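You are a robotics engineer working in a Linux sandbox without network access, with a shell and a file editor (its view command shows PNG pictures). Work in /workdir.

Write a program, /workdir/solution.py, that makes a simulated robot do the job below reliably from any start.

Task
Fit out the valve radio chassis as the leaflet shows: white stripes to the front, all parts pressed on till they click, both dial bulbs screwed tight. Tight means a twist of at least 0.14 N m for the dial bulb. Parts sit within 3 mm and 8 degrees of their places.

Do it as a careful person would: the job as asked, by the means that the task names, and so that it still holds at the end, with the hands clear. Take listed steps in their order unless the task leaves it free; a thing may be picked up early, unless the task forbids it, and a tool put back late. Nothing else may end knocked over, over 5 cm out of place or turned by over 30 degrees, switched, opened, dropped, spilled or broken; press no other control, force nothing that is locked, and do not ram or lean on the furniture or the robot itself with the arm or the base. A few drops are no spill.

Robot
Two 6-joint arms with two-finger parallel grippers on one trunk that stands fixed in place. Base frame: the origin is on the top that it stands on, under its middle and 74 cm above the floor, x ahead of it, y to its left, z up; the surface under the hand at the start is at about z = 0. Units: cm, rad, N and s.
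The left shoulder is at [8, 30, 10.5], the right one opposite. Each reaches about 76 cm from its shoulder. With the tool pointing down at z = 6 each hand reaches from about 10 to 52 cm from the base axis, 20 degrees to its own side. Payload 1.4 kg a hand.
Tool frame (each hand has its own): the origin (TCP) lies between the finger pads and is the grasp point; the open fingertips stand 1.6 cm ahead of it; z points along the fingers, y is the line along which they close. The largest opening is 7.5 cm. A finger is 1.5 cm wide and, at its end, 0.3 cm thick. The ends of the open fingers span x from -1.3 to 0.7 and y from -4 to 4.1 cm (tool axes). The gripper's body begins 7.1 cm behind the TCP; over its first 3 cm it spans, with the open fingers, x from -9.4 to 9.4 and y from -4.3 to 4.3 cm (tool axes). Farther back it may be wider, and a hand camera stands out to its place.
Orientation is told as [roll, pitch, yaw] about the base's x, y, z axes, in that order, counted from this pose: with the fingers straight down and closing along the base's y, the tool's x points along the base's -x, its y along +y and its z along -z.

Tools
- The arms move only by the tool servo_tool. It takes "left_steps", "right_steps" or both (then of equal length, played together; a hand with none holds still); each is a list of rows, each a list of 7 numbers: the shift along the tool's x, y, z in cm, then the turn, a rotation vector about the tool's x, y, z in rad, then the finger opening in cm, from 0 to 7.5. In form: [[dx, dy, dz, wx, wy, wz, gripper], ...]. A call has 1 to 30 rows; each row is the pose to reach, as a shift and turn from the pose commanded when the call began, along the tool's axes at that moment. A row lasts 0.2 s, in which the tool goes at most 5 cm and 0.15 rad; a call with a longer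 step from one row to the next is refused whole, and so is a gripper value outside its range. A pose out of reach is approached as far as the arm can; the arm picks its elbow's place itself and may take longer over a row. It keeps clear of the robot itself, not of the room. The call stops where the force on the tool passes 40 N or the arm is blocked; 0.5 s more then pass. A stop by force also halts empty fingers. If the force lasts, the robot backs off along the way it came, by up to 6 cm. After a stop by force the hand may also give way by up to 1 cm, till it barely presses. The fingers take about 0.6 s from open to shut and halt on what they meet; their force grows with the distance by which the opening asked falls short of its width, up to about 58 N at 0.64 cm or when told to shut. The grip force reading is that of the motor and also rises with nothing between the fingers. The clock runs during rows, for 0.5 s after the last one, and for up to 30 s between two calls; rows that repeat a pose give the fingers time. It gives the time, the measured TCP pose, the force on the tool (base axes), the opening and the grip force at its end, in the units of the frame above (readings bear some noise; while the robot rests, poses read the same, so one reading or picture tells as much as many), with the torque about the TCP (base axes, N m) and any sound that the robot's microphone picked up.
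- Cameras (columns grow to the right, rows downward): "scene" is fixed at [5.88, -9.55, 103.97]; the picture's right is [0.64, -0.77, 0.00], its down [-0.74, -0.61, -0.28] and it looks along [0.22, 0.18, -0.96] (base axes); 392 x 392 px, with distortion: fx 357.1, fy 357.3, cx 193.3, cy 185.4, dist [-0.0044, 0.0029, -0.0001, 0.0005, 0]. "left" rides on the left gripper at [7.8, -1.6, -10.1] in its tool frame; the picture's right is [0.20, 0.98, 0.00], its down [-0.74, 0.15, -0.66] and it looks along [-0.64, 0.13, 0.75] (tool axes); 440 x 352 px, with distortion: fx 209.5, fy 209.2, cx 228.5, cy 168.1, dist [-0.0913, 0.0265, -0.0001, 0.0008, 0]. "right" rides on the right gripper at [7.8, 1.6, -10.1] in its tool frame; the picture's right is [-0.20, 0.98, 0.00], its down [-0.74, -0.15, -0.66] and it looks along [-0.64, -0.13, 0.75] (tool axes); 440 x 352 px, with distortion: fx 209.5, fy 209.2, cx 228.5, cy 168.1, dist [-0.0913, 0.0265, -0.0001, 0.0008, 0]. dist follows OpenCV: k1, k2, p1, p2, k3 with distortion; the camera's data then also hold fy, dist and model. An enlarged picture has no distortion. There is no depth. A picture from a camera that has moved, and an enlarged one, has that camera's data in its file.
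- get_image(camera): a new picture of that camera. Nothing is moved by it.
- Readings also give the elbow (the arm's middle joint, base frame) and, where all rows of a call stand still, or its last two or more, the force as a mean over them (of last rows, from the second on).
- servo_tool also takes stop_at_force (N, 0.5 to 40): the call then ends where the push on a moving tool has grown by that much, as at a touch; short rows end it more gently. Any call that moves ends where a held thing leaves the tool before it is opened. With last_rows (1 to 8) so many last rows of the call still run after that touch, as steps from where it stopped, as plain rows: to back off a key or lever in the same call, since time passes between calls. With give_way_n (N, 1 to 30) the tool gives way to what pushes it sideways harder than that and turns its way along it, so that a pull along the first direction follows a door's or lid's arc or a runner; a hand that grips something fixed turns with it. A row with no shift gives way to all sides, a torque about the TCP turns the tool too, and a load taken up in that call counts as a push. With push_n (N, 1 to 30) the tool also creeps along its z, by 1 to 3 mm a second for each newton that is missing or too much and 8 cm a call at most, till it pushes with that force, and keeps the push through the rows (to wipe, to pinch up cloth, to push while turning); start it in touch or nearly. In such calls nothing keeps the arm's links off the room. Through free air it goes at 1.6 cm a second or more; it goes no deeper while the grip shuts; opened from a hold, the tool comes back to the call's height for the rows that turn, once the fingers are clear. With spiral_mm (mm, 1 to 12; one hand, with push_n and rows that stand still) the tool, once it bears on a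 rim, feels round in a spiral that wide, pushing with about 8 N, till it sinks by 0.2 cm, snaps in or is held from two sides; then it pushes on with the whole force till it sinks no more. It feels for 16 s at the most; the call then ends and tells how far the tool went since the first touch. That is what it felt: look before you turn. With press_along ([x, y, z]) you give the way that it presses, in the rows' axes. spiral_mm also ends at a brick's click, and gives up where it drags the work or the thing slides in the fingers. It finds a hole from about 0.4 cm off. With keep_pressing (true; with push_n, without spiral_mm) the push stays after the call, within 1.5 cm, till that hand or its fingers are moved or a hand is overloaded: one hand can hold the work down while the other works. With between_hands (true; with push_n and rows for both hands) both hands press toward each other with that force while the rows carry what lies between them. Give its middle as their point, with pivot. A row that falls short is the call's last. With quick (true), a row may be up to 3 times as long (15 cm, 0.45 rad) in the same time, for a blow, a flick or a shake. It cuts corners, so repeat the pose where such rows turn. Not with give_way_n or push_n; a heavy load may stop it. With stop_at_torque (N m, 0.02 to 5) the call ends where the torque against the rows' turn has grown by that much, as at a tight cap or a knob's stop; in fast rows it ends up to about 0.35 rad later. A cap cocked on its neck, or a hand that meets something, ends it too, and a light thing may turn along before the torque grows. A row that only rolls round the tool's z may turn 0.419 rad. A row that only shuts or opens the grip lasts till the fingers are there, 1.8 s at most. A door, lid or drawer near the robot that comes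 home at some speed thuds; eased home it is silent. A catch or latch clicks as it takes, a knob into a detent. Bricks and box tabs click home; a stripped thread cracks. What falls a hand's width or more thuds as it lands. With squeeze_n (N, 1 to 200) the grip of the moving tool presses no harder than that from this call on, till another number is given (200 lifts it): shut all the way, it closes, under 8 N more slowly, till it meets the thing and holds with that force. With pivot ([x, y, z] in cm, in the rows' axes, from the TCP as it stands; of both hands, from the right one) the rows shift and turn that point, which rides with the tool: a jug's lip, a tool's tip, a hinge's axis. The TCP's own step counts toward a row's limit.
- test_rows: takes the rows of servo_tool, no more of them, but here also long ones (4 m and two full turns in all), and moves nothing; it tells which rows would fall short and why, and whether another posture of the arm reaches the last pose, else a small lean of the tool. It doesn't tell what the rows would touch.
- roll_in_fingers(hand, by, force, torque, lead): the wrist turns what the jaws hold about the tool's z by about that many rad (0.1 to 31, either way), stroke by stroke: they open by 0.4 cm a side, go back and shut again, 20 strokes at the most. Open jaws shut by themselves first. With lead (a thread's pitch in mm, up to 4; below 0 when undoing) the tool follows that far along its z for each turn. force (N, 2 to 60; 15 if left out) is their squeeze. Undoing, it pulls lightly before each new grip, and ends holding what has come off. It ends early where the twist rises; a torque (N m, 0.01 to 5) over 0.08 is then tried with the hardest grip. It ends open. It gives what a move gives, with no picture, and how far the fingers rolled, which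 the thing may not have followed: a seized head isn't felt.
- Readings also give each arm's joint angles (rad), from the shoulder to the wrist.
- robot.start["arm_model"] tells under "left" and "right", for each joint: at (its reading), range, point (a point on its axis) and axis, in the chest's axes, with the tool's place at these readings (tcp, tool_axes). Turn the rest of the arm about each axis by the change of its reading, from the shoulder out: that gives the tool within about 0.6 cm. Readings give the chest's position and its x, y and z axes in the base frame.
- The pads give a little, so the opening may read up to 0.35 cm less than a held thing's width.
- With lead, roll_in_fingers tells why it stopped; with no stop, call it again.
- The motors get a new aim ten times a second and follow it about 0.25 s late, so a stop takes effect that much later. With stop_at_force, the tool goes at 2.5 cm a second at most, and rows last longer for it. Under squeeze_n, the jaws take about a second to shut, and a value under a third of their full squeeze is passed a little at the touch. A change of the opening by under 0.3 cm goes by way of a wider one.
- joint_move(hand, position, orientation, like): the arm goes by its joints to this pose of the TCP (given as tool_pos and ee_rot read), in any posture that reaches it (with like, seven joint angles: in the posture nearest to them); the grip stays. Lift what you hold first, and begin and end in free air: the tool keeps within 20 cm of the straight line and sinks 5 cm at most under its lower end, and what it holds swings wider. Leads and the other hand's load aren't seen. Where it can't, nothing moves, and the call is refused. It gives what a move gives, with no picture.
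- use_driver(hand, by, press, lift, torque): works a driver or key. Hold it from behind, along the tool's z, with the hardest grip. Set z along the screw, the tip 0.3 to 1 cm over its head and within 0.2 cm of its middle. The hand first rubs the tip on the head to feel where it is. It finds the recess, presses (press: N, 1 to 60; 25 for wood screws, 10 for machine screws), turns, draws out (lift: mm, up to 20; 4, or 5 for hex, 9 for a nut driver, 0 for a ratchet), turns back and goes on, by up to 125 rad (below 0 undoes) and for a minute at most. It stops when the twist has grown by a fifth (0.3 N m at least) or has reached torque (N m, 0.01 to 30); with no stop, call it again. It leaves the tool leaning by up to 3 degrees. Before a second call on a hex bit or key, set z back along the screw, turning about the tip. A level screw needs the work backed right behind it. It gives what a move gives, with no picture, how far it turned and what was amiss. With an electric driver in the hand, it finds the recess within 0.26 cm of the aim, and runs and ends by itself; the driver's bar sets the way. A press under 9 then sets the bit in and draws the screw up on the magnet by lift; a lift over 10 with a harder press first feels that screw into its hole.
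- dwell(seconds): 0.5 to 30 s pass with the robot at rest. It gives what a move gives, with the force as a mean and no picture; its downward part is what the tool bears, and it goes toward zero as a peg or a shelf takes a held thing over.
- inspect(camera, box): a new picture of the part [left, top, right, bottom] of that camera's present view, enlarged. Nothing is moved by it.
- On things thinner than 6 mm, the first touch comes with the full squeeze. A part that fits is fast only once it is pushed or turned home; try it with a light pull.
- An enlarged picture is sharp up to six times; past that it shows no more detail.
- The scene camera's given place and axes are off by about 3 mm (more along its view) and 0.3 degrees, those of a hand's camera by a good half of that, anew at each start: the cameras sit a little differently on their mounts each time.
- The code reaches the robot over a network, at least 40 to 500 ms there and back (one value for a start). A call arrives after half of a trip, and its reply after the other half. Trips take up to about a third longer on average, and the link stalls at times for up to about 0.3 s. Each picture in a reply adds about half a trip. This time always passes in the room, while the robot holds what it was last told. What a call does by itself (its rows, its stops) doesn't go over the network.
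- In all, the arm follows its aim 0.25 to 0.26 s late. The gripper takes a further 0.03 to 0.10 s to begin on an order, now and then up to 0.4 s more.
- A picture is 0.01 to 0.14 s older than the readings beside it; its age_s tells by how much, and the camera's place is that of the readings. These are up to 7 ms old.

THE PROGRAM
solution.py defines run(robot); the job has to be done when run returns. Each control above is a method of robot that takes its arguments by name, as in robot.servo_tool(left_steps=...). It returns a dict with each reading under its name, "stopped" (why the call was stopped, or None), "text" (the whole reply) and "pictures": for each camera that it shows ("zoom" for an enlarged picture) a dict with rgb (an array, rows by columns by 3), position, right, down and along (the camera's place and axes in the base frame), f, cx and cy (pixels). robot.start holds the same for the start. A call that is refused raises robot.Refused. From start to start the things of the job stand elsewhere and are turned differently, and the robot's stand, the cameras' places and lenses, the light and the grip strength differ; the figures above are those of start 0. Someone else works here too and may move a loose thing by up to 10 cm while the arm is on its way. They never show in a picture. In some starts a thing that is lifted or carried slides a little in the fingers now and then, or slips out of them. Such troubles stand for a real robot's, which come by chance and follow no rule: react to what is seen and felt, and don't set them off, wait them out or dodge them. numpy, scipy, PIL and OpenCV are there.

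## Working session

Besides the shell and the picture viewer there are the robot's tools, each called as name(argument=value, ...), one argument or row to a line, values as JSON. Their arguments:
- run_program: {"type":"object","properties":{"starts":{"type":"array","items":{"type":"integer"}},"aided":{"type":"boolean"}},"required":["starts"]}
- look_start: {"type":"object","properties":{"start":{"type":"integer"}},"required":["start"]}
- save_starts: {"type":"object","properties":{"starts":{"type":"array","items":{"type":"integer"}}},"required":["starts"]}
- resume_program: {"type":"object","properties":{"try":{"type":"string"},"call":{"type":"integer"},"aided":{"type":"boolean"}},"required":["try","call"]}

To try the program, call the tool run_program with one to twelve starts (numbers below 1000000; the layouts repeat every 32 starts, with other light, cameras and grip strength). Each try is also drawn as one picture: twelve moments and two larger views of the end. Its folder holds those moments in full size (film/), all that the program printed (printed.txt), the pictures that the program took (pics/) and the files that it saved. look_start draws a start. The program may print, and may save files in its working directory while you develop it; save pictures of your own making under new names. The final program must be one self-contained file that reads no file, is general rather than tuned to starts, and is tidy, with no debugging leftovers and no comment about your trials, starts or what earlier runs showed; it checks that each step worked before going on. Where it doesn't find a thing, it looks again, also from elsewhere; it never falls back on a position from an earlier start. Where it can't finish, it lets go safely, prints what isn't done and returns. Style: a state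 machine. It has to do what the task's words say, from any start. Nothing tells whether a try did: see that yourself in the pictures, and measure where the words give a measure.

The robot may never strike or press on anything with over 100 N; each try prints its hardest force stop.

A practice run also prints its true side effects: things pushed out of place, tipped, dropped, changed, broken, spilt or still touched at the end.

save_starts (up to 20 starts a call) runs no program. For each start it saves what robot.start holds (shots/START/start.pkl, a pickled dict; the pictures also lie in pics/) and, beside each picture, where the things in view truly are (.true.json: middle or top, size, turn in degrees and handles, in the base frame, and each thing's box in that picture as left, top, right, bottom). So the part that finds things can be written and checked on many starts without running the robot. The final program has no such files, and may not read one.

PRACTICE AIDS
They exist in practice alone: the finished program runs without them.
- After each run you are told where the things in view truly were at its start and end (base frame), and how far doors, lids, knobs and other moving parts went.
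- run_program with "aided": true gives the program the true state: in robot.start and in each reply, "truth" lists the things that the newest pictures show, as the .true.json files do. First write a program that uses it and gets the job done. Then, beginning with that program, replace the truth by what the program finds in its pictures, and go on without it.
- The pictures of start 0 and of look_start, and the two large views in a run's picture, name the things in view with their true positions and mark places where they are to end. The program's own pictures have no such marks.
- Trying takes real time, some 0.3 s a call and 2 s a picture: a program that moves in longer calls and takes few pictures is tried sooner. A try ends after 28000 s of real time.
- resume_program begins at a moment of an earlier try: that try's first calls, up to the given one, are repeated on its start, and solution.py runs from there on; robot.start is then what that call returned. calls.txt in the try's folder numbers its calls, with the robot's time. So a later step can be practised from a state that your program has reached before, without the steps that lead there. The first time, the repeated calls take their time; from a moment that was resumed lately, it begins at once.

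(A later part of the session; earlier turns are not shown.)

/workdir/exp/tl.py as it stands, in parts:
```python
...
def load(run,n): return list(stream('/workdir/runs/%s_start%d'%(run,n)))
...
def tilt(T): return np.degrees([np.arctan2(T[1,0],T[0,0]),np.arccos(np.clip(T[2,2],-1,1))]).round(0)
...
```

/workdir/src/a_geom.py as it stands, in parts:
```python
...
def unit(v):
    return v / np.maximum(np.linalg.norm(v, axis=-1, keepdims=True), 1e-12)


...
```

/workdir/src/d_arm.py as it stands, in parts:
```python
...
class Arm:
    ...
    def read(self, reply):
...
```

```bash
cd /workdir; python exp/sum.py 025
```

```text
19: t1826 cpu147 done 20/20 76~ 53~ 41 40 34 44 53 43 48 51 45 44 48 47 45 40
    ok  orange block @646 280s: iagd iagn{ is held wrong way round}Rd iagnd iagd{ is held wrong way round}Rnd iagnp
    ok  cream block @933 106s: iagd iagn~p
    ok  capacitor @1098 100s: iagd iagnp
    ok  yellow coil @1266 86s: iagd iagnp
20: t2557 cpu184 done 20/20 88~ 56~ 51 55 51 60 50 63 62 62 73 51 54
    ok  brown knob @572 129s: ia? iS iagd iagnp
    ok  brown knob @708 428s: iagnpX ia!!? iagd iagd iaagd ia{arm fell short}R iagd iag{hand doesnt get all way down}R iagnp
    ok  orange block @1203 107s: iagd iagnp
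    ok  cream block @1318 106s: iagd iagnp
    ok  capacitor @1433 196s: iagd iagd iag{stopped in row 9 left hand: held t}RS iagnp
    ok  capacitor @1638 128s: iaagd iagnp
    ok  green coil @1897 113s: iagd iagnp
21: t2507 cpu182 done 18/19 69~ 42 53 50 56 49 56 54~ 44 49 50 50 42
    ok  dial bulb @338 229s: iag{stopped in row 1 right hand: force}R iagn~ w{stopped in row 15 right hand: held}R w
    ok  brown knob @658 64s: iS iagnp
    ok  orange block @786 368s: iagd iagn{ is held wrong way round}Rd iagn{ is held wrong way round}Rd iagn{ is held wrong way round}Rd iagnd iagnp
    ok  cream block @1161 499s: iagd iagn{ is held wrong way round}Rd iagn{ is held wrong way round}Rd iagn{ is held wrong way round}Rd iagn{ is held wrong way round}Rd iagn{ is held wrong way round}Rd iagd iagn{ is held wrong way round}Rd iagnp
    ok  capacitor @1668 146s: iagd iaa!gd iagnp
    BAD screening can @2235 107s: iagnp iagnp
22: t2417 cpu190 done 19/20 58~ 37 40 61~ 48 54 57~ 38 46 43 38 41 47 45~
    ok  dial bulb @123 253s: iagn~ w{stopped in row 17 left hand: held }R w{stopped in row 15 left hand: held }R w
    ok  orange block @763 82s: iagd iagnp
    BAD cream block @853 559s: iagd iagn{ is held wrong way round}Rd iagn{ is held wrong way round}Rd iagn{ is held wrong way round}Rd ia? iagn{ is held wrong way round}Rd iagn{ is held wrong way round}Rd iagd iagn{ is held wrong way round}Rd iagn{ is held wrong way round}Rd iagd iagd{ is h
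    ok  capacitor @1412 189s: iagd ia!gd iagd iag{hand doesnt get all way down}R iagnp
    ok  capacitor @1609 162s: iagd ia!gd iag{hand doesnt get all way down}R iagnp
    ok  yellow coil @1834 106s: iagd iagnp
23: t1862 cpu171 done 20/20 56~ 53~ 48 45 37 55 43 42 41 39 42 42 43 46 36
    ok  orange block @682 92s: iagd iagnp
    ok  cream block @781 243s: iS iS iagnp
    ok  capacitor @1094 84s: iagd iagnp
    ok  purple coil @1186 65s: iag{hand doesnt get all way down}R iagnp
    ok  green coil @1309 164s: iagnp{stopped in row 8 right hand: arm w}Rnp{stopped in row 8 right hand: arm w}Rd iagnp
24: t1958 cpu155 done 20/20 84~ 55~ 41 48 40 47 52 43 48 42 36 45 37 48 41 47 41
    ok  orange block @663 240s: iagd iagn{ is held wrong way round}Rd iagn{ is held wrong way round}Rd iagd iagnp
    ok  cream block @910 300s: iagd iagn{ is held wrong way round}Rd iagn{ is held wrong way round}Rd iagd iagn{ is held wrong way round}Rd iagnp
    ok  capacitor @1218 120s: iagd iagd iagnp
26: t2837 cpu266 done 18/19 85~ 58 51 65~ 77 66 74 56 49
    BAD dial bulb @378 572s: iS iS i??SM S iS iS iS iS ia{no way to take hold of }R
    ok  brown knob @950 75s: iS iS iagnp
    ok  brown knob @1032 63s: iag{hand met something on its way down}R iagnp
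    ok  black knob @1102 128s: iS iagd iagnp
    ok  orange block @1237 109s: iagd iagnp
    ok  cream block @1354 101s: iagd iagnp
    ok  capacitor @1463 247s: iagd iagd iagd iagd iagnp
    ok  yellow coil @1843 77s: iS iagnp
    ok  green coil @1928 249s: iS ia{no way to take hold of }R iagd iagd iagnp
    ok  screening can @2343 210s: iagn~~~{ doesnt go in}Rnp iagnp
27: t1873 cpu121 done 20/20 93~ 54~ 42 47 47 58 49 58 57~ 52 53 54 55 49 57 48
    ok  cream block @826 91s: iagd iagnp
    ok  capacitor @925 102s: iagd iagnp
    ok  capacitor @1035 105s: iagn~d iagnp
    ok  green coil @1271 112s: iagd iagnp
28: t1433 cpu166 done 6/8 77~ 57~ 39 48 44
    ok  orange block @705 152s: ia? iS iagd iagnp
    BAD cream block @864 413s: iagd ia? iagnd iSM SM S
    BAD capacitor @1277 156s: iagd ia{no way to take hold of }R ia{no way to take hold of }R ia{no way to take hold of }R ia{no way to take hold of }R ia{no way to take hold of }R ia{no way to take hold of }R ia{no way to take hold of }R ia{no way to take hold of }R ia{no way to take hold 
29: t2419 cpu168 done 20/20 85~ 59~ 41 55 47 43 49 57 58 49 54 56 46 50 45
    ok  orange block @714 155s: iagd iagnd iagnp
    ok  cream block @876 510s: iagd iagn{ is held wrong way round}Rd iagn{ is held wrong way round}Rd iagn{ is held wrong way round}Rd iagn{ is held wrong way round}Rd iagn{ is held wrong way round}Rd iagd iagn{ is held wrong way round}Rd iagnp
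    ok  capacitor @1395 101s: iagd iagnp
    ok  capacitor @1504 208s: iaaagd iagd iagd iagnp
    ok  yellow coil @1772 110s: iagd iagnp
30: t2215 cpu210 done 8/10 85~ 56~ 36 48
    ok  brown knob @579 42s: iagnCp
    ok  orange block @724 319s: iagd iagn{ is held wrong way round}Rd iagn{ is held wrong way round}Rd iagnd iagnp
    ok  cream block @1050 431s: iaagd iagn{ is held wrong way round}Rd iagn{ is held wrong way round}Rd iagn{ is held wrong way round}Rd iagn{ is held wrong way round}Rd iagn{ is held wrong way round}Rd iagd iagnp
    ok  capacitor @1490 377s: iagd iagd iagn{ cant be brought over its place}RnC{place for  doesnt show}R{no way to carry }R{no way to carry }R{no way to carry }RB iSM iaagd iagnp
    BAD capacitor @1875 218s: SM SM SM
    BAD purple coil @2093 122s: iag{hand met something on its way down}R ia!g!d iag{hand doesnt get all way down}R F
31: t2131 cpu150 done 20/20 74~ 57~ 37 38 50 50 50 65~ 46 49 54 54 56 53~ 47
    ok  black knob @615 80s: ia? iS iagnp
    ok  orange block @702 128s: ia? iagd iagnp
    ok  cream block @837 387s: iagd iagn{ is held wrong way round}Rd iagn{ is held wrong way round}Rd{ cant be brought over its place}Rd{ cant be brought over its place}RB iag{fingers dont have  as they should}R iagd iag{hand doesnt get all way down}R iagd iagnp
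    ok  capacitor @1232 96s: iagd iagnp
    ok  capacitor @1338 130s: iagd iag{hand doesnt get all way down}R iagnp
```

```bash
cd /workdir; cat src/f_bench.py; sed -n 245,268p src/c_models.py | cut -c1-200; sed -n 300,320p src/c_models.py
```

```text
# ---------------------------------------------------------------- what is known of the bench
TRUNK = [post_at(0, 0, 5.2, 0, 8), post_at(0, 0, 3.5, 0, 90)]
ARM_PLATES = [block_at(base - (4.0, 10.0, 0), base + (4.0, 10.0, 0.4)) for base in ARM_BASE.values()]
ROBOT_SOLIDS = Solids([hull_planes(np.vstack([r * circle(8) + (x, y, z) for z in (0, top)]))
                       for x, y, r, top in ((0, 0, 5.2, 8), (0, 0, 2.5, 90), (6, 30, 4.5, 14), (6, -30, 4.5, 14))])


class Thing:
    def __init__(self, kind, T):
        self.kind, self.T, self.fitted, self.stripe_seen, self.misses = kind, T, False, False, 0

    def middle(self):
        return apply(self.T, self.kind.middle)

    def upright(self):
        return self.T[2, 2] > 0.8

    def ends(self):
        return apply(self.T, [(0, 0, -self.kind.tail), (0, 0, self.kind.top)])


class Bench:
    def __init__(self):
        self.chassis, self.furniture, self.parts, self.surveyed = None, [], [], False
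        self.mistakes, self.dropped = [], set()

    def things(self, skip=None):
        return [thing for thing in self.furniture + self.parts if thing is not skip]

    def bulk(self, skip=None):
        bulk = TRUNK + ARM_PLATES + [piece for thing in self.things(skip) for piece in placed(thing.kind.bulk, thing.T)]
        if not self.surveyed:
            bulk.append(block_at((-40, -120, -20), (90, 120, 13)))
        if self.chassis is None:
            return bulk + [block_at((50, -120, 0), (90, 120, 30))]
        if not self.furniture:
            bulk += [piece for kind in FURNITURE for piece in placed(kind.bulk, self.chassis @ kind.usual)]
        beyond = [block_at((42, -120, 0), (60, 120, 90)), block_at((-16, -110, 0), (20, -51, 6)), block_at((-25, 38, 0), (42, 90, 10))]
        return bulk + placed(CHASSIS_BULK + beyond, self.chassis)

    def solids(self, skip=None, chassis=True):
        solids = ROBOT_SOLIDS + CHASSIS.solids.at(self.chassis) if chassis and self.chassis is not None else ROBOT_SOLIDS
        return Solids(solids.bodies + [body for thing in self.things(skip) for body in thing.kind.shape.solids.at(thing.T).bodies])

    def level(self, points, rim=0.0):
        """The height of the ground at these points, with the tops taken so much wider than they are."""
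        heights = np.zeros(len(points))
        for T, (length, width, z) in [(self.chassis, (10.4, 16.4, DECK))] + [(f.T, f.kind.top) for f in self.furniture if f.kind.top]:
            heights[(np.abs(apply(inv(T), points)[:, :2]) < (length + rim, width + rim)).all(1)] = z
        return heights

    def within(self, points):
        """Whether points lie on the part of the mat where the kit is laid out."""
        x, y = apply(inv(self.chassis), points)[:, :2].T
        return (points[:, 0] > -9) & (x < 41) & (y > -53) & (y < 37)

    def cells(self, step):
        """Points all over the open bench."""
        cells = apply(self.chassis, grid(-40, 40, -51, 38, step, 1.0))
        cells[:, 2] += self.level(cells)
        taken = Room(TRUNK + [post_at(*base[:2], 6.0, 0, 14) for base in ARM_BASE.values()]
                     + [piece for f in FURNITURE[:2] for piece in placed([block_at((0, -21, 0), (30, 21, 9))], self.chassis @ f.usual)])
        return cells[self.within(cells) & (taken.clearance(np.c_[cells, np.zeros(len(cells))]) > 0)]

    def free_for(self, kind, poses):
        """Whether such a part could be at these poses: nothing else is there, nor was it looked for there in vain."""
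        bulk = TRUNK + placed(CHASSIS_BULK, self.chassis) + [piece for other in self.things() for piece in placed(other.kind.bulk, other.T)]
        bulk += [post_at(x, y, 1.5, 0, 20) for other, (x, y, _) in self.mistakes if other is kind]
        return Room(bulk).clearance(moved_balls(poses, np.array([(0, 0, kind.top / 2, 0.0)])))[:, 0] > 0.3

    def plank_under(self, kind, T):
        """The plank in whose holes a part sits at this pose, if it does."""
        sits = T[2, 2] > 0.8 and abs(T[2, 3] - BOARD_TOP) < 0.6
        return next((thing for thing in self.furniture if sits and thing.kind is kind.holes[0]), None)

    def missing(self, kind):
        return KIT.count(kind) - sum(part.kind is kind for part in self.parts)


# ---------------------------------------------------------------- finding things in pictures
def seek_chassis(view):
    """The best match for the chassis anywhere before the robot."""
    places = grid(12, 44, -44, 60, 8)
    places = places[view.shows(places + DECK * EZ)]
    if not len(places):
        return Fit(np.eye(4))
    scale = view.focal[0] / np.linalg.norm(places - view.camera[:3, 3], axis=1).mean()
    guesses = [pose(rot_z(yaw), place) for place in places for yaw in (-0.15, -0.05, 0.05, 0.15)]
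    fit = search_shape(CHASSIS, guesses, view, spread((9, 9, 0.3), (0.01, 0.01, 0.2)), np.clip(5 * scale, 15, 35), level=DECK, tries=6)
    fit.T = pose(rot_z(np.arctan2(fit.T[1, 0], fit.T[0, 0])), fit.T[:3, 3] * (1, 1, 0))
    return fit


def seek_furniture(kind, views, bench):
    """Where a piece of furniture stands: first by its colours, then by its edges."""
    T, rng, blockers = bench.chassis @ kind.usual, np.random.default_rng(0), bench.solids()
    seen = [view.spot_matches(kind.shape.spots, T[None], blockers)[1].sum() for view in views]
    views = [views[k] for k in np.argsort(seen)[::-1][:8]]
    spots = kind.shape.spots
    swapped = np.c_[spots[:, :6], spots[0, 6:] + MAT - spots[:, 6:]]
    for size in (4.0, 3.0, 2.0, 1.0, 0.5):
        steps = np.vstack([np.zeros(3), size * rng.normal(size=(250, 3))])
        poses = T @ pose(rot_z(0.02 * steps[:, 2]), steps * (1, 1, 0))
        matches, weights = np.concatenate([view.spot_matches(spots, poses, Solids()) for view in views], -1)
        matches -= np.hstack([view.spot_matches(swapped, poses)[0] for view in views])
        T = poses[np.argmax((matches * weights).sum(1) / (weights.sum(1) + 10))]
    return fit_shape(kind.shape, T, views, spread((0.7, 0.7, 0.01), (0.001, 0.001, 0.02)), (8, 5, 3, 2), blockers, count=200).T


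def white_balance(views, bench):
    """The gains at which one camera shows the mat in its usual colour."""
    cells, blockers = bench.cells(2), bench.solids()
    cells = cells[bench.level(cells) == 0] * (1, 1, 0)
    colours = np.vstack([sample(view.rgb, view.project(cells)[0][None])[0][view.shows(cells, 4, blockers)] for view in views])
    ratios = colours / (colours.mean(1, keepdims=True) + 1) - np.array(MAT) / np.mean(MAT)
    colours = colours[np.abs(ratios).max(1) < 0.1]
    return (MAT / np.median(colours, 0)).astype(np.float32) if len(colours) > 30 else np.ones(3, np.float32)


def hunches(kind, view, bench, blockers, rests):
    """Poses at which a picture has the colours of such a part: for each of a few places, the likeliest ways to lie."""
    pixels = 2.0 * np.argwhere(view.paint(kind.colour)[::2, ::2] > 0.45)[:, ::-1]
    poses, ways = [np.zeros((0, 4, 4))], [np.zeros(0)]
    for way, (level, upright) in enumerate(rests if len(pixels) else []):
        rest = kind.rests(upright)
        height = level + apply(rest[0], kind.middle)[2]
        points = np.unique(np.rint(view.on_level(pixels, height) / 0.5), axis=0) * 0.5 * (1, 1, 0) + height * EZ
        points = points[bench.within(points)]
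        points = points[(bench.level(points, 0.5) == min(level, DECK)) | (bench.level(points, -0.5) == min(level, DECK))]
        points = points[::len(points) // 1500 + 1]
        points = points[view.shows(points, 4, blockers)]
        points = points[::len(points) * len(rest) // 5000 + 1] * (1, 1, 0) + level * EZ
        poses.append(shifted(rest, points[:, None]).reshape(-1, 4, 4))
        ways.append(np.tile(100 * way + np.arange(len(rest)) // 4, len(points)))
    poses, ways, chosen = np.concatenate(poses), np.concatenate(ways), []
    if len(poses):
        scores = colour_share(kind, poses, [view])
        centres = apply(poses, kind.middle)[:, 0]
        for _ in range(KIT.count(kind) + 2):
            near = np.flatnonzero((np.linalg.norm(centres - centres[np.argmax(scores)], axis=1) < 3.0) & (scores > 0.2))
            order = near[np.argsort(-scores[near])]
            chosen += list(poses[order[np.sort(np.unique(ways[order], return_index=True)[1])[:6]]])
            scores[near] = 0
    return chosen


def colour_share(kind, poses, views, blockers=None):
    """For each pose: how far the pictures have the part's colours there, and others round about."""
    total, seen = 0.0, 1.0
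    size = np.hypot(kind.radius, max(kind.middle[2], kind.top - kind.middle[2])) + 0.5
    for view in views:
        matches, weights = view.spot_matches(kind.shape.spots, poses, blockers)
        centres, depth = view.project(apply(poses, kind.middle)[:, 0])
        ring = centres[:, None] + (size * view.focal[0] / np.maximum(depth, 1))[:, None, None] * circle(12)[:, :2]
        halo = sample(view.paint(kind.colour), ring).mean(1, keepdims=True)
        total, seen = total + ((matches - 0.7 * halo) * weights).sum(1), seen + weights.sum(1)
    return total / seen


def resting(T, shift, tilt=0.02):
    """The covariance of a part that rests on something, known to so many centimetres."""
    turn = 0.3 * shift if abs(T[2, 2]) < 0.9 else 0.6 * shift
    return spread((shift, shift, 0.1 + 3 * tilt), (tilt, tilt, turn))


def appraise(kind, fit, view, blockers, least=0.0):
    """Makes a fit's score count the part's colours too; tells what share of it is in sight."""
    matches, weights = view.spot_matches(kind.shape.spots, fit.T[None], blockers)
    facing = view.facing(kind.shape.spots, fit.T[None])
    fit.score *= np.clip(1.3 * (matches * weights).sum() / (weights.sum() + 0.3), least, 1.0)
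    return weights.sum() / (facing[facing > 0.2].sum() + 1e-6)


def confirm(kind, T, views, blockers):
    """Fits a part to the pictures that show it best, and scores how far they bear it out."""
    middle = apply(T, kind.middle)
    views = [view for view in views if view.shows(middle[None], 12, blockers)[0]]
    views = sorted(views, key=lambda view: np.linalg.norm(view.camera[:3, 3] - middle) ** 2 / (view.camera[2, 3] - middle[2]))
    steps, weights, scores = [np.zeros(6)], [0.3], [1e-3]
    for view in views[:3]:
        fit = fit_shape(kind.shape, T, [view], resting(T, 0.5, 0.02 if T[2, 2] > 0.9 else 0.06), (5, 3, 2), blockers, count=150)
        weights.append(appraise(kind, fit, view, blockers) ** 2)
        steps.append(difference(fit.T, T))
        scores.append(fit.score)
        if sum(weights) > 1.4 and max(scores) < 0.05:
            break
    return Fit(nudged(T, np.average(steps, 0, np.multiply(weights, np.square(scores)))), score=np.average(scores, 0, weights))


def candidates(kind, views, bench, anywhere):
    """Fits of a kind of part to the pictures, where such parts are usually laid out or anywhere."""
    blockers, (plank, places, rests) = bench.solids(), USUAL[kind]
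    if anywhere:
        levels = (0.0, BOARD_TOP, DECK, SOCKET_TOP) if kind in bench.dropped else (0.0, BOARD_TOP)
        stands = kind.stands or (kind in BLOCKS and kind in bench.dropped)
        rests = [(level, upright) for level in levels for upright in (True, False)[not stands or level == SOCKET_TOP:]]
        rests += [(TRANSFORMER_TOP, False)] * (kind in BLOCKS)
    guesses = [thing.T @ pose(p=(x, y, BOARD_TOP)) for thing in bench.furniture if thing.kind is plank for x, y in places]
    guesses = np.array(guesses + [T for view in views for T in hunches(kind, view, bench, blockers, rests)]).reshape(-1, 4, 4)
    if not len(guesses):
        return []
    shares, middles = colour_share(kind, guesses, views, blockers), apply(guesses, kind.middle)[:, 0]
    shares[:len(places)] += 0.1 if rests else 1.0
    shares[~bench.free_for(kind, guesses)] = -1
    found, wanted = [], bench.missing(kind)
    while shares.max() > 0.05 and len(found) < wanted + 4 and sum(fit.score > 0.3 for fit in found) < wanted:
        near = np.flatnonzero(np.linalg.norm(middles - middles[np.argmax(shares)], axis=1) < 3.0)
        tried = []
        for T in guesses[near[np.argsort(-shares[near])]]:
            if len(tried) < 4 and all(abs(T[2, 3] - U[2, 3]) > 0.3 or T[:3, 2] @ U[:3, 2] < 0.8 for U in tried):
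                tried.append(T)
        found.append(max((confirm(kind, T, views, blockers) for T in tried), key=lambda fit: fit.score))
        found[-1].score += 0 if rests else 0.15
        shares[near] = -1
    return found


def seek_parts(views, bench, anywhere=False):
    """Adds to the bench the missing parts that the pictures show: first the plain cases, then those that are left."""
    for least in (0.33, 0.2) if anywhere else (0.33, 0.14):
        found = [(kind, fit) for kind in filter(bench.missing, KINDS) for fit in candidates(kind, views, bench, anywhere)]
        for kind, fit in sorted(found, key=lambda pair: -pair[1].score):
            if fit.score > least and bench.missing(kind) and bench.free_for(kind, fit.T[None])[0]:
                bench.parts.append(Thing(kind, fit.T))


def levelled(kind, T):
    """The same pose of a lying part, turned about its axis as its symmetry allows till its x points down."""
    if T[2, 2] > 0.8:
        return T
    turn = np.arctan2(-T[2, 1], -T[2, 0])
    return T @ pose(rot_z(np.pi * np.rint(turn / np.pi) if kind.turns == 2 else turn))


def locate(part, view, bench, doubt):
    """Finds a part in a close picture: as it is thought to rest or, failing that, in any other way about there."""
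    kind, T, blockers, room = part.kind, part.T, bench.solids(part), Room(bench.bulk(part))
    reach = min(1.6 * view.focal[0] / np.linalg.norm(part.middle() - view.camera[:3, 3]), 90)

    def best(groups, tilt):
        fits = [search_shape(kind.shape, group, view, doubt + resting(group[0], 0.8, tilt), reach, blockers, count=300) for group in groups]
        for fit in fits:
            appraise(kind, fit, view, blockers, 0.5 * (kind not in LOOKALIKES and fit.score > 0.45))
            if fit.T[2, 2] < 0.8 and room.clearance(np.r_[apply(fit.T, kind.top / 2 * EZ), kind.lying[2, 3]]) < -0.45:
                fit.score *= 0.6
        return max(fits, key=Fit.merit)

    turned = shifted(np.roll(TURNS, 6, 0) @ shifted(T, -part.middle()), part.middle())
    same = [[T]] if part.upright() else np.split(turned, 2)
    fit = best(same, 0.02)
    if fit.score < 0.3:
        balls = moved_balls(T, kind.balls)
        ground = max(bench.level(part.middle()[None])[0], (balls[:, 2] - balls[:, 3]).min())
        ways = [kind.rests(upright) for upright in ((False, True) if kind in BLOCKS else (not part.upright(),))]
        others = [group for way in ways for group in np.array_split(way, max(len(way) // 12, 1))]
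        other = best(same + [shifted(group, part.middle() * (1, 1, 0) + ground * EZ) for group in others], 0.2)
        fit = other if other.merit() > 1.2 * fit.merit() else fit
    return fit


def pins_side(T, view, blockers):
    """Where a picture shows a block's pins: 1 if where they are thought to be, -1 if at its other end, 0 if it doesn't tell."""
    here, there = (fit_shape(BLOCK_PINS, U, [view], spread(0.07, 0.02), (5, 3, 2), blockers, count=100).score for U in (T, T @ BLOCK_FLIP))
    return int(here > max(2 * there, 0.12)) - int(there > max(2 * here, 0.25))


def stripe_turn(part, view, blockers):
    """By how much the stripe of a standing part is turned from where it is thought to be; None if it doesn't show."""
    turns = np.arange(120) * np.pi / 60
    poses, spots = part.T @ pose(rot_z(turns)), part.kind.stripe
    points = apply(poses, spots[:, :3])
    seen = view.shows(points.reshape(-1, 3), 4, blockers).reshape(len(turns), -1) & (view.facing(spots, poses) > 0.2)
    white = (sample(view.rgb, view.project(points)[0]) * view.gain).min(-1)
    steps = white - np.maximum(np.roll(white, 7, 0), np.roll(white, -7, 0))
    votes = np.where(seen.sum(1) >= 2, np.where(seen, steps, np.inf).min(1), 0)
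    votes = sum(np.roll(votes, k) for k in (-1, 0, 1)) / 3
    return turns[np.argmax(votes)] if votes.max() > 30 else None
    return kind


def block(name, colour):
    s = Shape()
    s.rounded_box((-0.8, -1.6, 0), (0.8, 1.6, 1.94), 0.21, colour)
    add_pins(s, [(0, 0.95), (0, -0.95)], 0.19, 1.5, 0.5)
    for y in (0.95, -0.95):
        s.disc(0, y, 1.95, 0.19, BRASS, colour)
    s.tint([(0, y, z) for y in (0.95, -0.95) for z in (-0.6, -1.1)], EX, METAL)
    s.tint([(0, y, z) for y in (0.95, -0.95) for z in (-0.6, -1.1)], -EX, METAL)
    for side in (1, -1):
        s.tint([(0.8 * side, y, z) for y in (-1.1, 0, 1.1) for z in (0.45, 1.45)], side * EX, colour)
        s.tint([(0, 1.6 * side, z) for z in (0.5, 1.4)], side * EY, colour)
        s.tint([(0, y, 0.95 + 0.95 * side) for y in (-0.4, 0.4)], side * EZ, colour)
    kind = Kind(name, s, colour, 0.95, [(1.8, 1.9)], 1.5, [0.8, 1.0], [0.95, 1.15, 1.35, 1.55], 2)
    kind.bulk = [block_at((-0.8, -1.6, 0), (0.8, 1.6, 1.9)), block_at((-0.2, -1.16, -1.5), (0.2, 1.16, 0))]
    kind.balls = np.array([(0, y, z, r) for y in (-0.96, 0.96) for z, r in ((0.95, 1.05), (-1.2, 0.3))])
    kind.widths, kind.lying, kind.stands = np.array([3.2, 1.6, 3.2, 1.6]), pose(LYING, 0.8 * EZ), False
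    kind.pinches = [((0, 0, z), EY, 3.2) for z in (0.25, 0.7, 1.2, 1.65)] + [((0, y, 0.23), EZ, 3.35) for y in (0.95, -0.95)]
    kind.holes = BOARD, BLOCK_HOLES
    kind.erect = np.concatenate([TURNS[:12] @ BLOCK_FLIP, TURNS @ pose(rot(np.pi / 2 * EX), 1.6 * EZ)])
    return kind

          (RED_VALVE, (MIDDLE_ROW, 8.4, SOCKET_TOP))]]
KIT = [kind for step in STEPS for kind, _ in step]
KINDS = list(dict.fromkeys(KIT))
# How a kit is laid out: where on which plank a kind may be, and on which levels it may stand (True) or lie (False).
LIES = [(0.0, False), (BOARD_TOP, False)]
USUAL = {**{kind: (*kind.holes, []) for kind in (RED_VALVE, GOLD_VALVE, BLACK_VALVE, CLEAR_VALVE, BULB)},
         **{kind: (*kind.holes, LIES) for kind in (CAPACITOR, ORANGE_BLOCK, CREAM_BLOCK)},
         **{kind: (BOARD, COIL_HOLES, LIES + [(0.0, True), (BOARD_TOP, True)]) for kind in (PURPLE_COIL, YELLOW_COIL, GREEN_COIL)},
         **{kind: (None, [], [(BOARD_TOP, True)]) for kind in (BLACK_KNOB, BROWN_KNOB)},
         CAN: (RACK, [(12.8, 3.5), (-12.8, 3.5), (-12.8, -3.5)], [(BOARD_TOP, True)])}
```

```bash
cd /workdir; cat exp/tl.py exp/show.py; grep -n "pins " runs/025_start*/out.txt | sed 's/runs.025_start//; s/.out.txt:[0-9]*: *pins//' | awk '{printf "%s:%s@%s ", $1,$2,$4} END{print ""}'
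```

```text
exec(open('/workdir/dev.py').read()); load_src()
KN={k.name:k for k in KIT}
class Rb: start=pickle.load(open('/workdir/shots/0/start.pkl','rb'))
arms=[Arm(Rb,s) for s in('left','right')]
def restore(d):
    b=Bench(); b.chassis=d['chassis']; b.surveyed=True; b.furniture=[Thing(FURNITURE[i],T) for i,T in d['furniture']]; b.parts=[Thing(KN[k],T) for k,T,_ in d['parts']]
    for p,(_,_,f) in zip(b.parts,d['parts']): p.fitted=bool(f)
    for a,s in zip(arms,d.get('arms',[])): a.errors,a.doubt,a.joints,a.gain,a.width=s['errors'],s['doubt'],s['joints'],s['gain'],s['width']; a.aim=a.joints
    return b
def load(run,n): return list(stream('/workdir/runs/%s_start%d'%(run,n)))
def snap(L,call): return restore([d for d in L if d['name']=='snap' and d['call']<=call][-1])
def view(L,n): return toview([d for d in L if d.get('n')==n and 'png' in d][0])
def callpath(L,c):
    C=[d for d in L if d['name']=='call']; k=[i for i,d in enumerate(C) if d['call']==c][0]; d=C[k]
    side=[s for s in('left','right') if s+'_steps' in d['kw']][0]; rows=np.array(d['kw'][side+'_steps'])
    T=pose_from_reading(side,C[k-1]['r'])@pose(rot(rows[:,3:6]),rows[:,:3]); return arms[side=='right'],inverse(side,T)[0],rows[:,6],d
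def tilt(T): return np.degrees([np.arctan2(T[1,0],T[0,0]),np.arccos(np.clip(T[2,2],-1,1))]).round(0)
NAMES=['f%d'%(i//2) for i in range(2*len(FINGER_BALLS))]+['body%d'%i for i in range(len(BODY_BALLS))]+['cam%d'%i for i in range(3)]+['yawm','wrist','f25','f50','f75','elbow','guard']
def save(ims,c=2,path='/workdir/tmp/s.png'):
    h,w=ims[0].shape[:2]; ims=[cv2.resize(i,(w,h)) for i in ims]
    while len(ims)%c: ims.append(ims[0]*0)
    cv2.imwrite(path,np.vstack([np.hstack(ims[i:i+c]) for i in range(0,len(ims),c)]))
"""show.py RUN n n n ... : views with their fits"""
import sys; sys.path.insert(0,'/workdir')
import dev; from dev import *
dev.load_src('c_models'); K={k.name:k.shape for k in dev.KIT+dev.FURNITURE}; K['chassis']=dev.CHASSIS
run='/workdir/runs/'+sys.argv[1]
raw='raw' in sys.argv; want=[int(a) for a in sys.argv[2:] if a.isdigit()]; ims={}
for d in stream(run):
    if d.get('n') in want and 'png' in d:
        v=toview(d); im=overlay(v,[] if raw else [(K[k],T) for k,T in d['fits']],1.25 if len(want)>4 else 1.5,count=400)
        cv2.putText(im,'%d %s %s'%(d['n'],d['name'],d['side']),(4,14),0,.5,(0,255,255),1); ims[d['n']]=im
ims=[ims[n] for n in want if n in ims]; h,w=ims[0].shape[:2]; ims=[cv2.resize(i,(w,h)) for i in ims]; c=3 if len(ims)>4 else 2
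while len(ims)%c: ims.append(ims[0]*0)
cv2.imwrite('/workdir/tmp/s.png',np.vstack([np.hstack(ims[i:i+c]) for i in range(0,len(ims),c)]))
19:1@48 19:1@50 19:1@52 19:-1@54 19:1@57 19:1@59 19:1@60 19:0@62 19:1@64 19:-1@66 19:0@70 19:1@72 19:1@73 19:1@75 19:1@77 19:1@79 19:1@81 19:1@82 20:1@91 20:1@93 20:1@95 20:0@97 20:0@98 20:1@100 20:1@102 20:1@104 20:1@106 20:1@107 21:1@57 21:0@59 21:1@61 21:0@63 21:-1@64 21:-1@67 21:-1@69 21:-1@72 21:-1@74 21:-1@77 21:1@79 21:1@80 21:0@84 21:1@86 21:1@87 21:1@89 21:1@91 21:1@93 21:-1@95 21:-1@98 21:-1@100 21:1@104 21:-1@106 21:1@109 21:-1@111 21:1@115 21:-1@117 21:0@120 21:1@122 21:0@124 21:1@126 21:0@128 21:-1@129 21:1@132 21:1@134 21:1@135 22:1@51 22:0@53 22:-1@55 22:0@57 22:0@58 22:1@60 22:1@62 22:1@64 22:-1@66 22:1@69 22:-1@71 22:1@74 22:-1@76 22:1@79 22:1@82 22:-1@84 22:1@87 22:-1@89 22:1@92 22:1@94 22:1@96 22:-1@98 22:1@101 22:-1@103 22:1@106 22:1@108 22:-1@110 22:-1@112 23:1@50 23:1@52 23:1@54 23:0@56 23:0@57 23:0@59 23:0@63 23:0@75 23:0@93 23:0@95 23:0@96 24:-1@48 24:1@50 24:1@52 24:-1@54 24:1@57 24:-1@59 24:1@62 24:0@64 24:-1@66 24:0@68 24:0@69 24:1@71 24:1@73 24:1@75 24:-1@77 24:1@80 24:-1@82 24:-1@85 24:0@87 24:1@89 24:-1@91 24:1@94 24:1@96 24:1@97 26:1@160 26:0@162 26:1@164 26:1@166 26:1@167 26:1@169 26:1@171 26:1@173 26:1@175 26:1@176 27:0@51 27:1@53 27:1@54 27:1@56 27:0@58 27:1@60 27:0@62 27:0@63 28:1@48 28:1@57 28:1@59 28:1@61 28:0@63 28:0@64 28:1@66 28:1@68 28:1@70 28:1@73 28:1@75 28:1@76 28:0@78 28:0@80 29:1@48 29:1@50 29:1@52 29:1@54 29:1@55 29:0@59 29:1@61 29:1@62 29:1@64 29:1@66 29:-1@68 29:-1@70 29:1@73 29:-1@75 29:1@78 29:0@80 29:-1@81 29:1@84 29:-1@86 29:1@89 29:-1@91 29:1@94 29:0@96 29:1@98 29:-1@100 29:1@103 29:1@105 29:1@106 30:1@54 30:1@56 30:1@58 30:0@60 30:-1@61 30:1@64 30:0@66 30:-1@67 30:1@70 30:1@72 30:1@73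 30:0@77 30:1@79 30:1@80 30:1@82 30:1@84 30:1@86 30:-1@88 30:1@91 30:-1@93 30:-1@96 30:-1@98 30:-1@101 30:-1@103 30:1@106 30:-1@108 30:-1@111 30:0@113 30:1@115 30:1@117 30:1@118 31:1@56 31:1@59 31:0@61 31:-1@63 31:0@65 31:0@66 31:1@68 31:0@70 31:-1@72 31:-1@74 31:-1@77 31:-1@79 31:-1@83 31:1@86 31:0@88 31:1@90 31:1@93 31:1@95 31:1@97 31:1@99 31:1@100 
```

```bash
cd /workdir; python exp/show.py 025_start22 62 64 66 69 71 74 76 82 84
```

```text
(no output)
```

View /workdir/tmp/s.png

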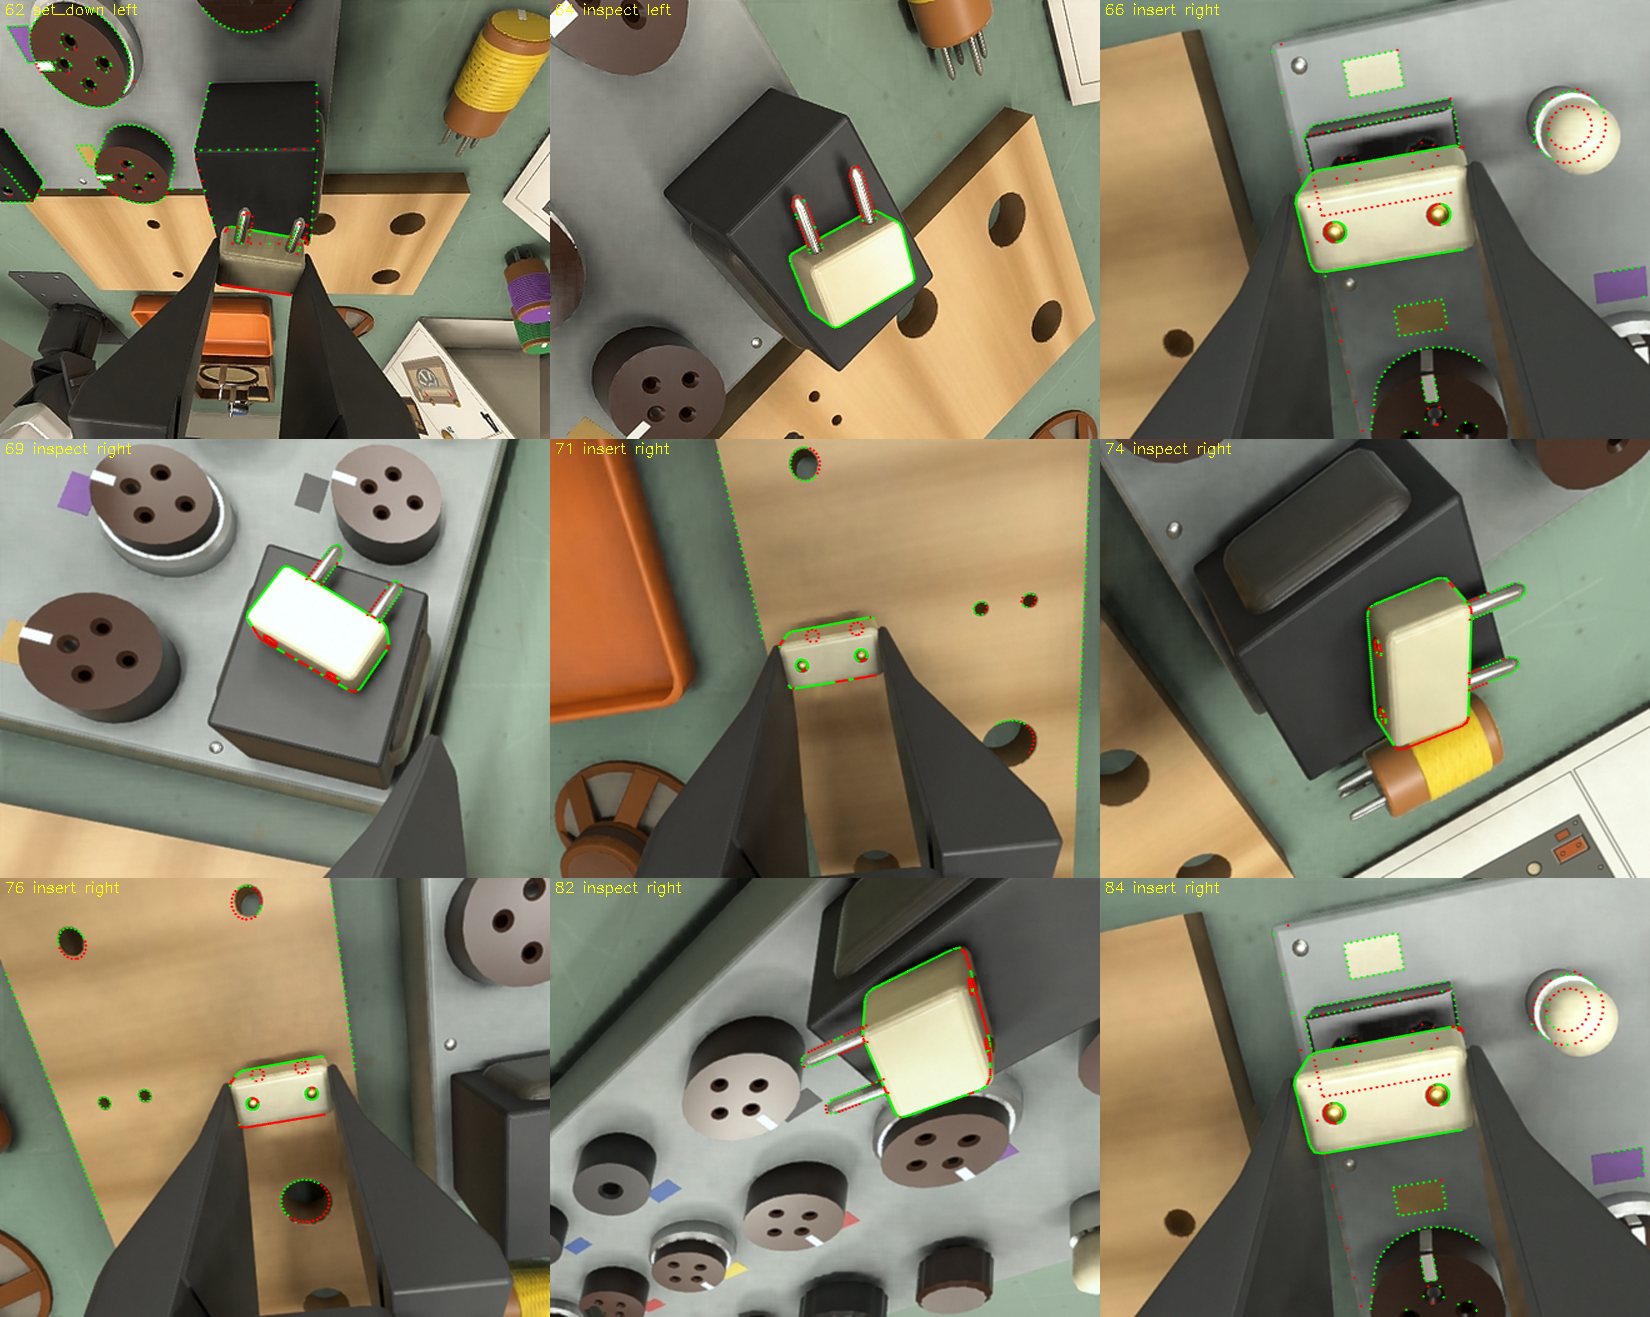

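```bash
cd /workdir; cat > exp/t90.py <<'EOF'
exec(open('/workdir/exp/tl.py').read())
import re
for n in (19,20,21,22,23,24,26,27,28,29,30,31):
    L=load('025',n); res={int(b):int(a) for a,b in re.findall(r'pins (-?\d) view (\d+)',open('/workdir/runs/025_start%d/out.txt'%n).read())}
    out=[]
    for d in L:
        if d.get('n') in res and 'png' in d:
            F=[T for k,T in d['fits'] if 'block' in k]
            if not F: out.append('%d%s:%d:none'%(d['n'],d['name'][:3],res[d['n']])); continue
            T=F[-1]; ray=unit(d['camera'][:3,3]-T[:3,3]); a=np.degrees(np.arccos(ray@T[:3,2]))
            if res[d['n']]<0 or (res[d['n']]==0 and d['name']=='inspect'): out.append('%d%s:%d:%d°/%d'%(d['n'],d['name'][:3],res[d['n']],a,tilt(T)[1]))
    print(n,' '.join(out))
EOF
python exp/t90.py
```

```text
19 54ins:-1:7°/2 62ins:0:none 66set:-1:100°/90 70ins:0:21°/2
20 
21 64ins:-1:14°/0 67ins:-1:78°/90 69ins:-1:15°/1 72ins:-1:58°/91 74ins:-1:15°/2 77ins:-1:66°/89 84ins:0:32°/1 95ins:-1:6°/2 98ins:-1:87°/91 100ins:-1:14°/1 106ins:-1:14°/0 111ins:-1:15°/1 117ins:-1:7°/2 120ins:0:none 129ins:-1:6°/0
22 55ins:-1:58°/89 66ins:-1:15°/2 71ins:-1:14°/1 76ins:-1:13°/2 84ins:-1:15°/1 89ins:-1:11°/1 98ins:-1:7°/1 103ins:-1:7°/2 110ins:-1:74°/88 112set:-1:14°/91
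23 59ins:0:none 63ins:0:none 75ins:0:none 93ins:0:30°/0
24 48ins:-1:79°/90 54ins:-1:7°/2 59ins:-1:7°/2 66ins:-1:76°/88 77ins:-1:7°/1 82ins:-1:14°/1 85ins:-1:61°/91 91ins:-1:6°/1
26 
27 51ins:0:39°/1
28 78ins:0:none 80ins:0:none
29 59ins:0:28°/0 68ins:-1:85°/90 70ins:-1:14°/1 75ins:-1:6°/1 81ins:-1:13°/0 86ins:-1:14°/1 91ins:-1:13°/1 100ins:-1:7°/1
30 61ins:-1:15°/0 67ins:-1:6°/1 77ins:0:36°/1 88ins:-1:14°/1 93ins:-1:13°/1 96ins:-1:54°/91 98ins:-1:13°/1 101ins:-1:48°/91 103ins:-1:15°/1 108ins:-1:13°/1 111ins:-1:79°/89
31 63ins:-1:50°/90 72ins:-1:59°/89 74ins:-1:6°/2 77ins:-1:61°/88 79ins:-1:6°/2 83ins:-1:73°/91
```

```bash
cd /workdir; python exp/show.py 025_start19 59 60 62 64 65 66 67 68 70; cp tmp/s.png tmp/s1.png; ./lg 025 19 740 870 'learn|search|load|align|lower' | cut -c1-150 | head -70
```

```text
INSPECT t745 c368 v55 orange block
 pins 1 view 57
 thing orange block True [23.49 -13.81 2.87] [173.56 89.75]
 plan orange block cost 8.57 stops 2157 136
APPROACH t755 c372 v57
 allowed True 0.3 [1.51 -0.27 2.7 0.61 0.7 -1.75]
 thing orange block True [23.49 -13.68 2.73] [50.01 90.64]
 pick right 220 of 800 z [0.68 0.02 -0.74]
GRIP t765 c376 v58
 down [0.04 -0.12 -0.08 -0.4 -0.41 -0.06] [-1. -0.4 -0.1]
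 grip (0.0,) 3.11
 lifted F [0.7 0.6 -2.5]
CARRY t776 c385 v58
 goal False board [34.84 -10.05 1.99] [-0.12 0.05] q [0.83 -0.11 2.28 0.3 0.55 0.56]
INSERT t783 c387 v58
 thing board True [34.62 -13.71 -0.01] [-0.41 0.07]
 pins 1 view 59
 thing board True [34.65 -13.76 -0.01] [-0.51 0.11]
 pins 1 view 60
SET_DOWN t797 c400 v60
RELEASE t802 c402 v60
 grip (4.01,) 4.02
 grip (7.5,) 7.48
INSPECT t808 c406 v60 orange block
 chassis not seen, view 61
 pins 0 view 62
 pins 1 view 64
 thing orange block True [34.87 -9.98 3.69] [-0.55 179.33]
 plan orange block cost 12.75 stops 190 136
 plan orange block cost 12.75 stops 190 136
 plan orange block cost 12.75 stops 190 137
 plan orange block cost 12.75 stops 190 136
APPROACH t819 c412 v64
 thing orange block True [34.97 -10.11 3.92] [-0.92 179.33]
 pick left 782 of 800 z [0.66 -0.01 -0.75]
GRIP t842 c415 v65
 down [-0.02 0.03 0.02 -0.17 -0.03 -0.05] [-0.2 -0.3 1. ]
 grip (0.0,) 3.06
 lifted F [-0.6 -0.3 -1.4]
CARRY t852 c423 v65
 goal False None [37.73 0.16 9.57] [-108.12 90. ] q [-0.38 0.51 1.49 1.1 0.81 -1.75]
SET_DOWN t857 c424 v65
 pins -1 view 66
 ## Mishap('the orange block is held the wrong way round')
RECOVER t857 c425 v66
CARRY t860 c427 v66
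 goal False board [34.94 -10.11 1.98] [-0.92 0.67] q [-1.06 0.61 1.29 0.89 -0.61 -0.93]
INSERT t866 c428 v66
 thing board True [34.65 -13.65 -0. ] [-0.64 0.13]
 thing board True [34.66 -13.64 0. ] [-0.66 0.16]
```

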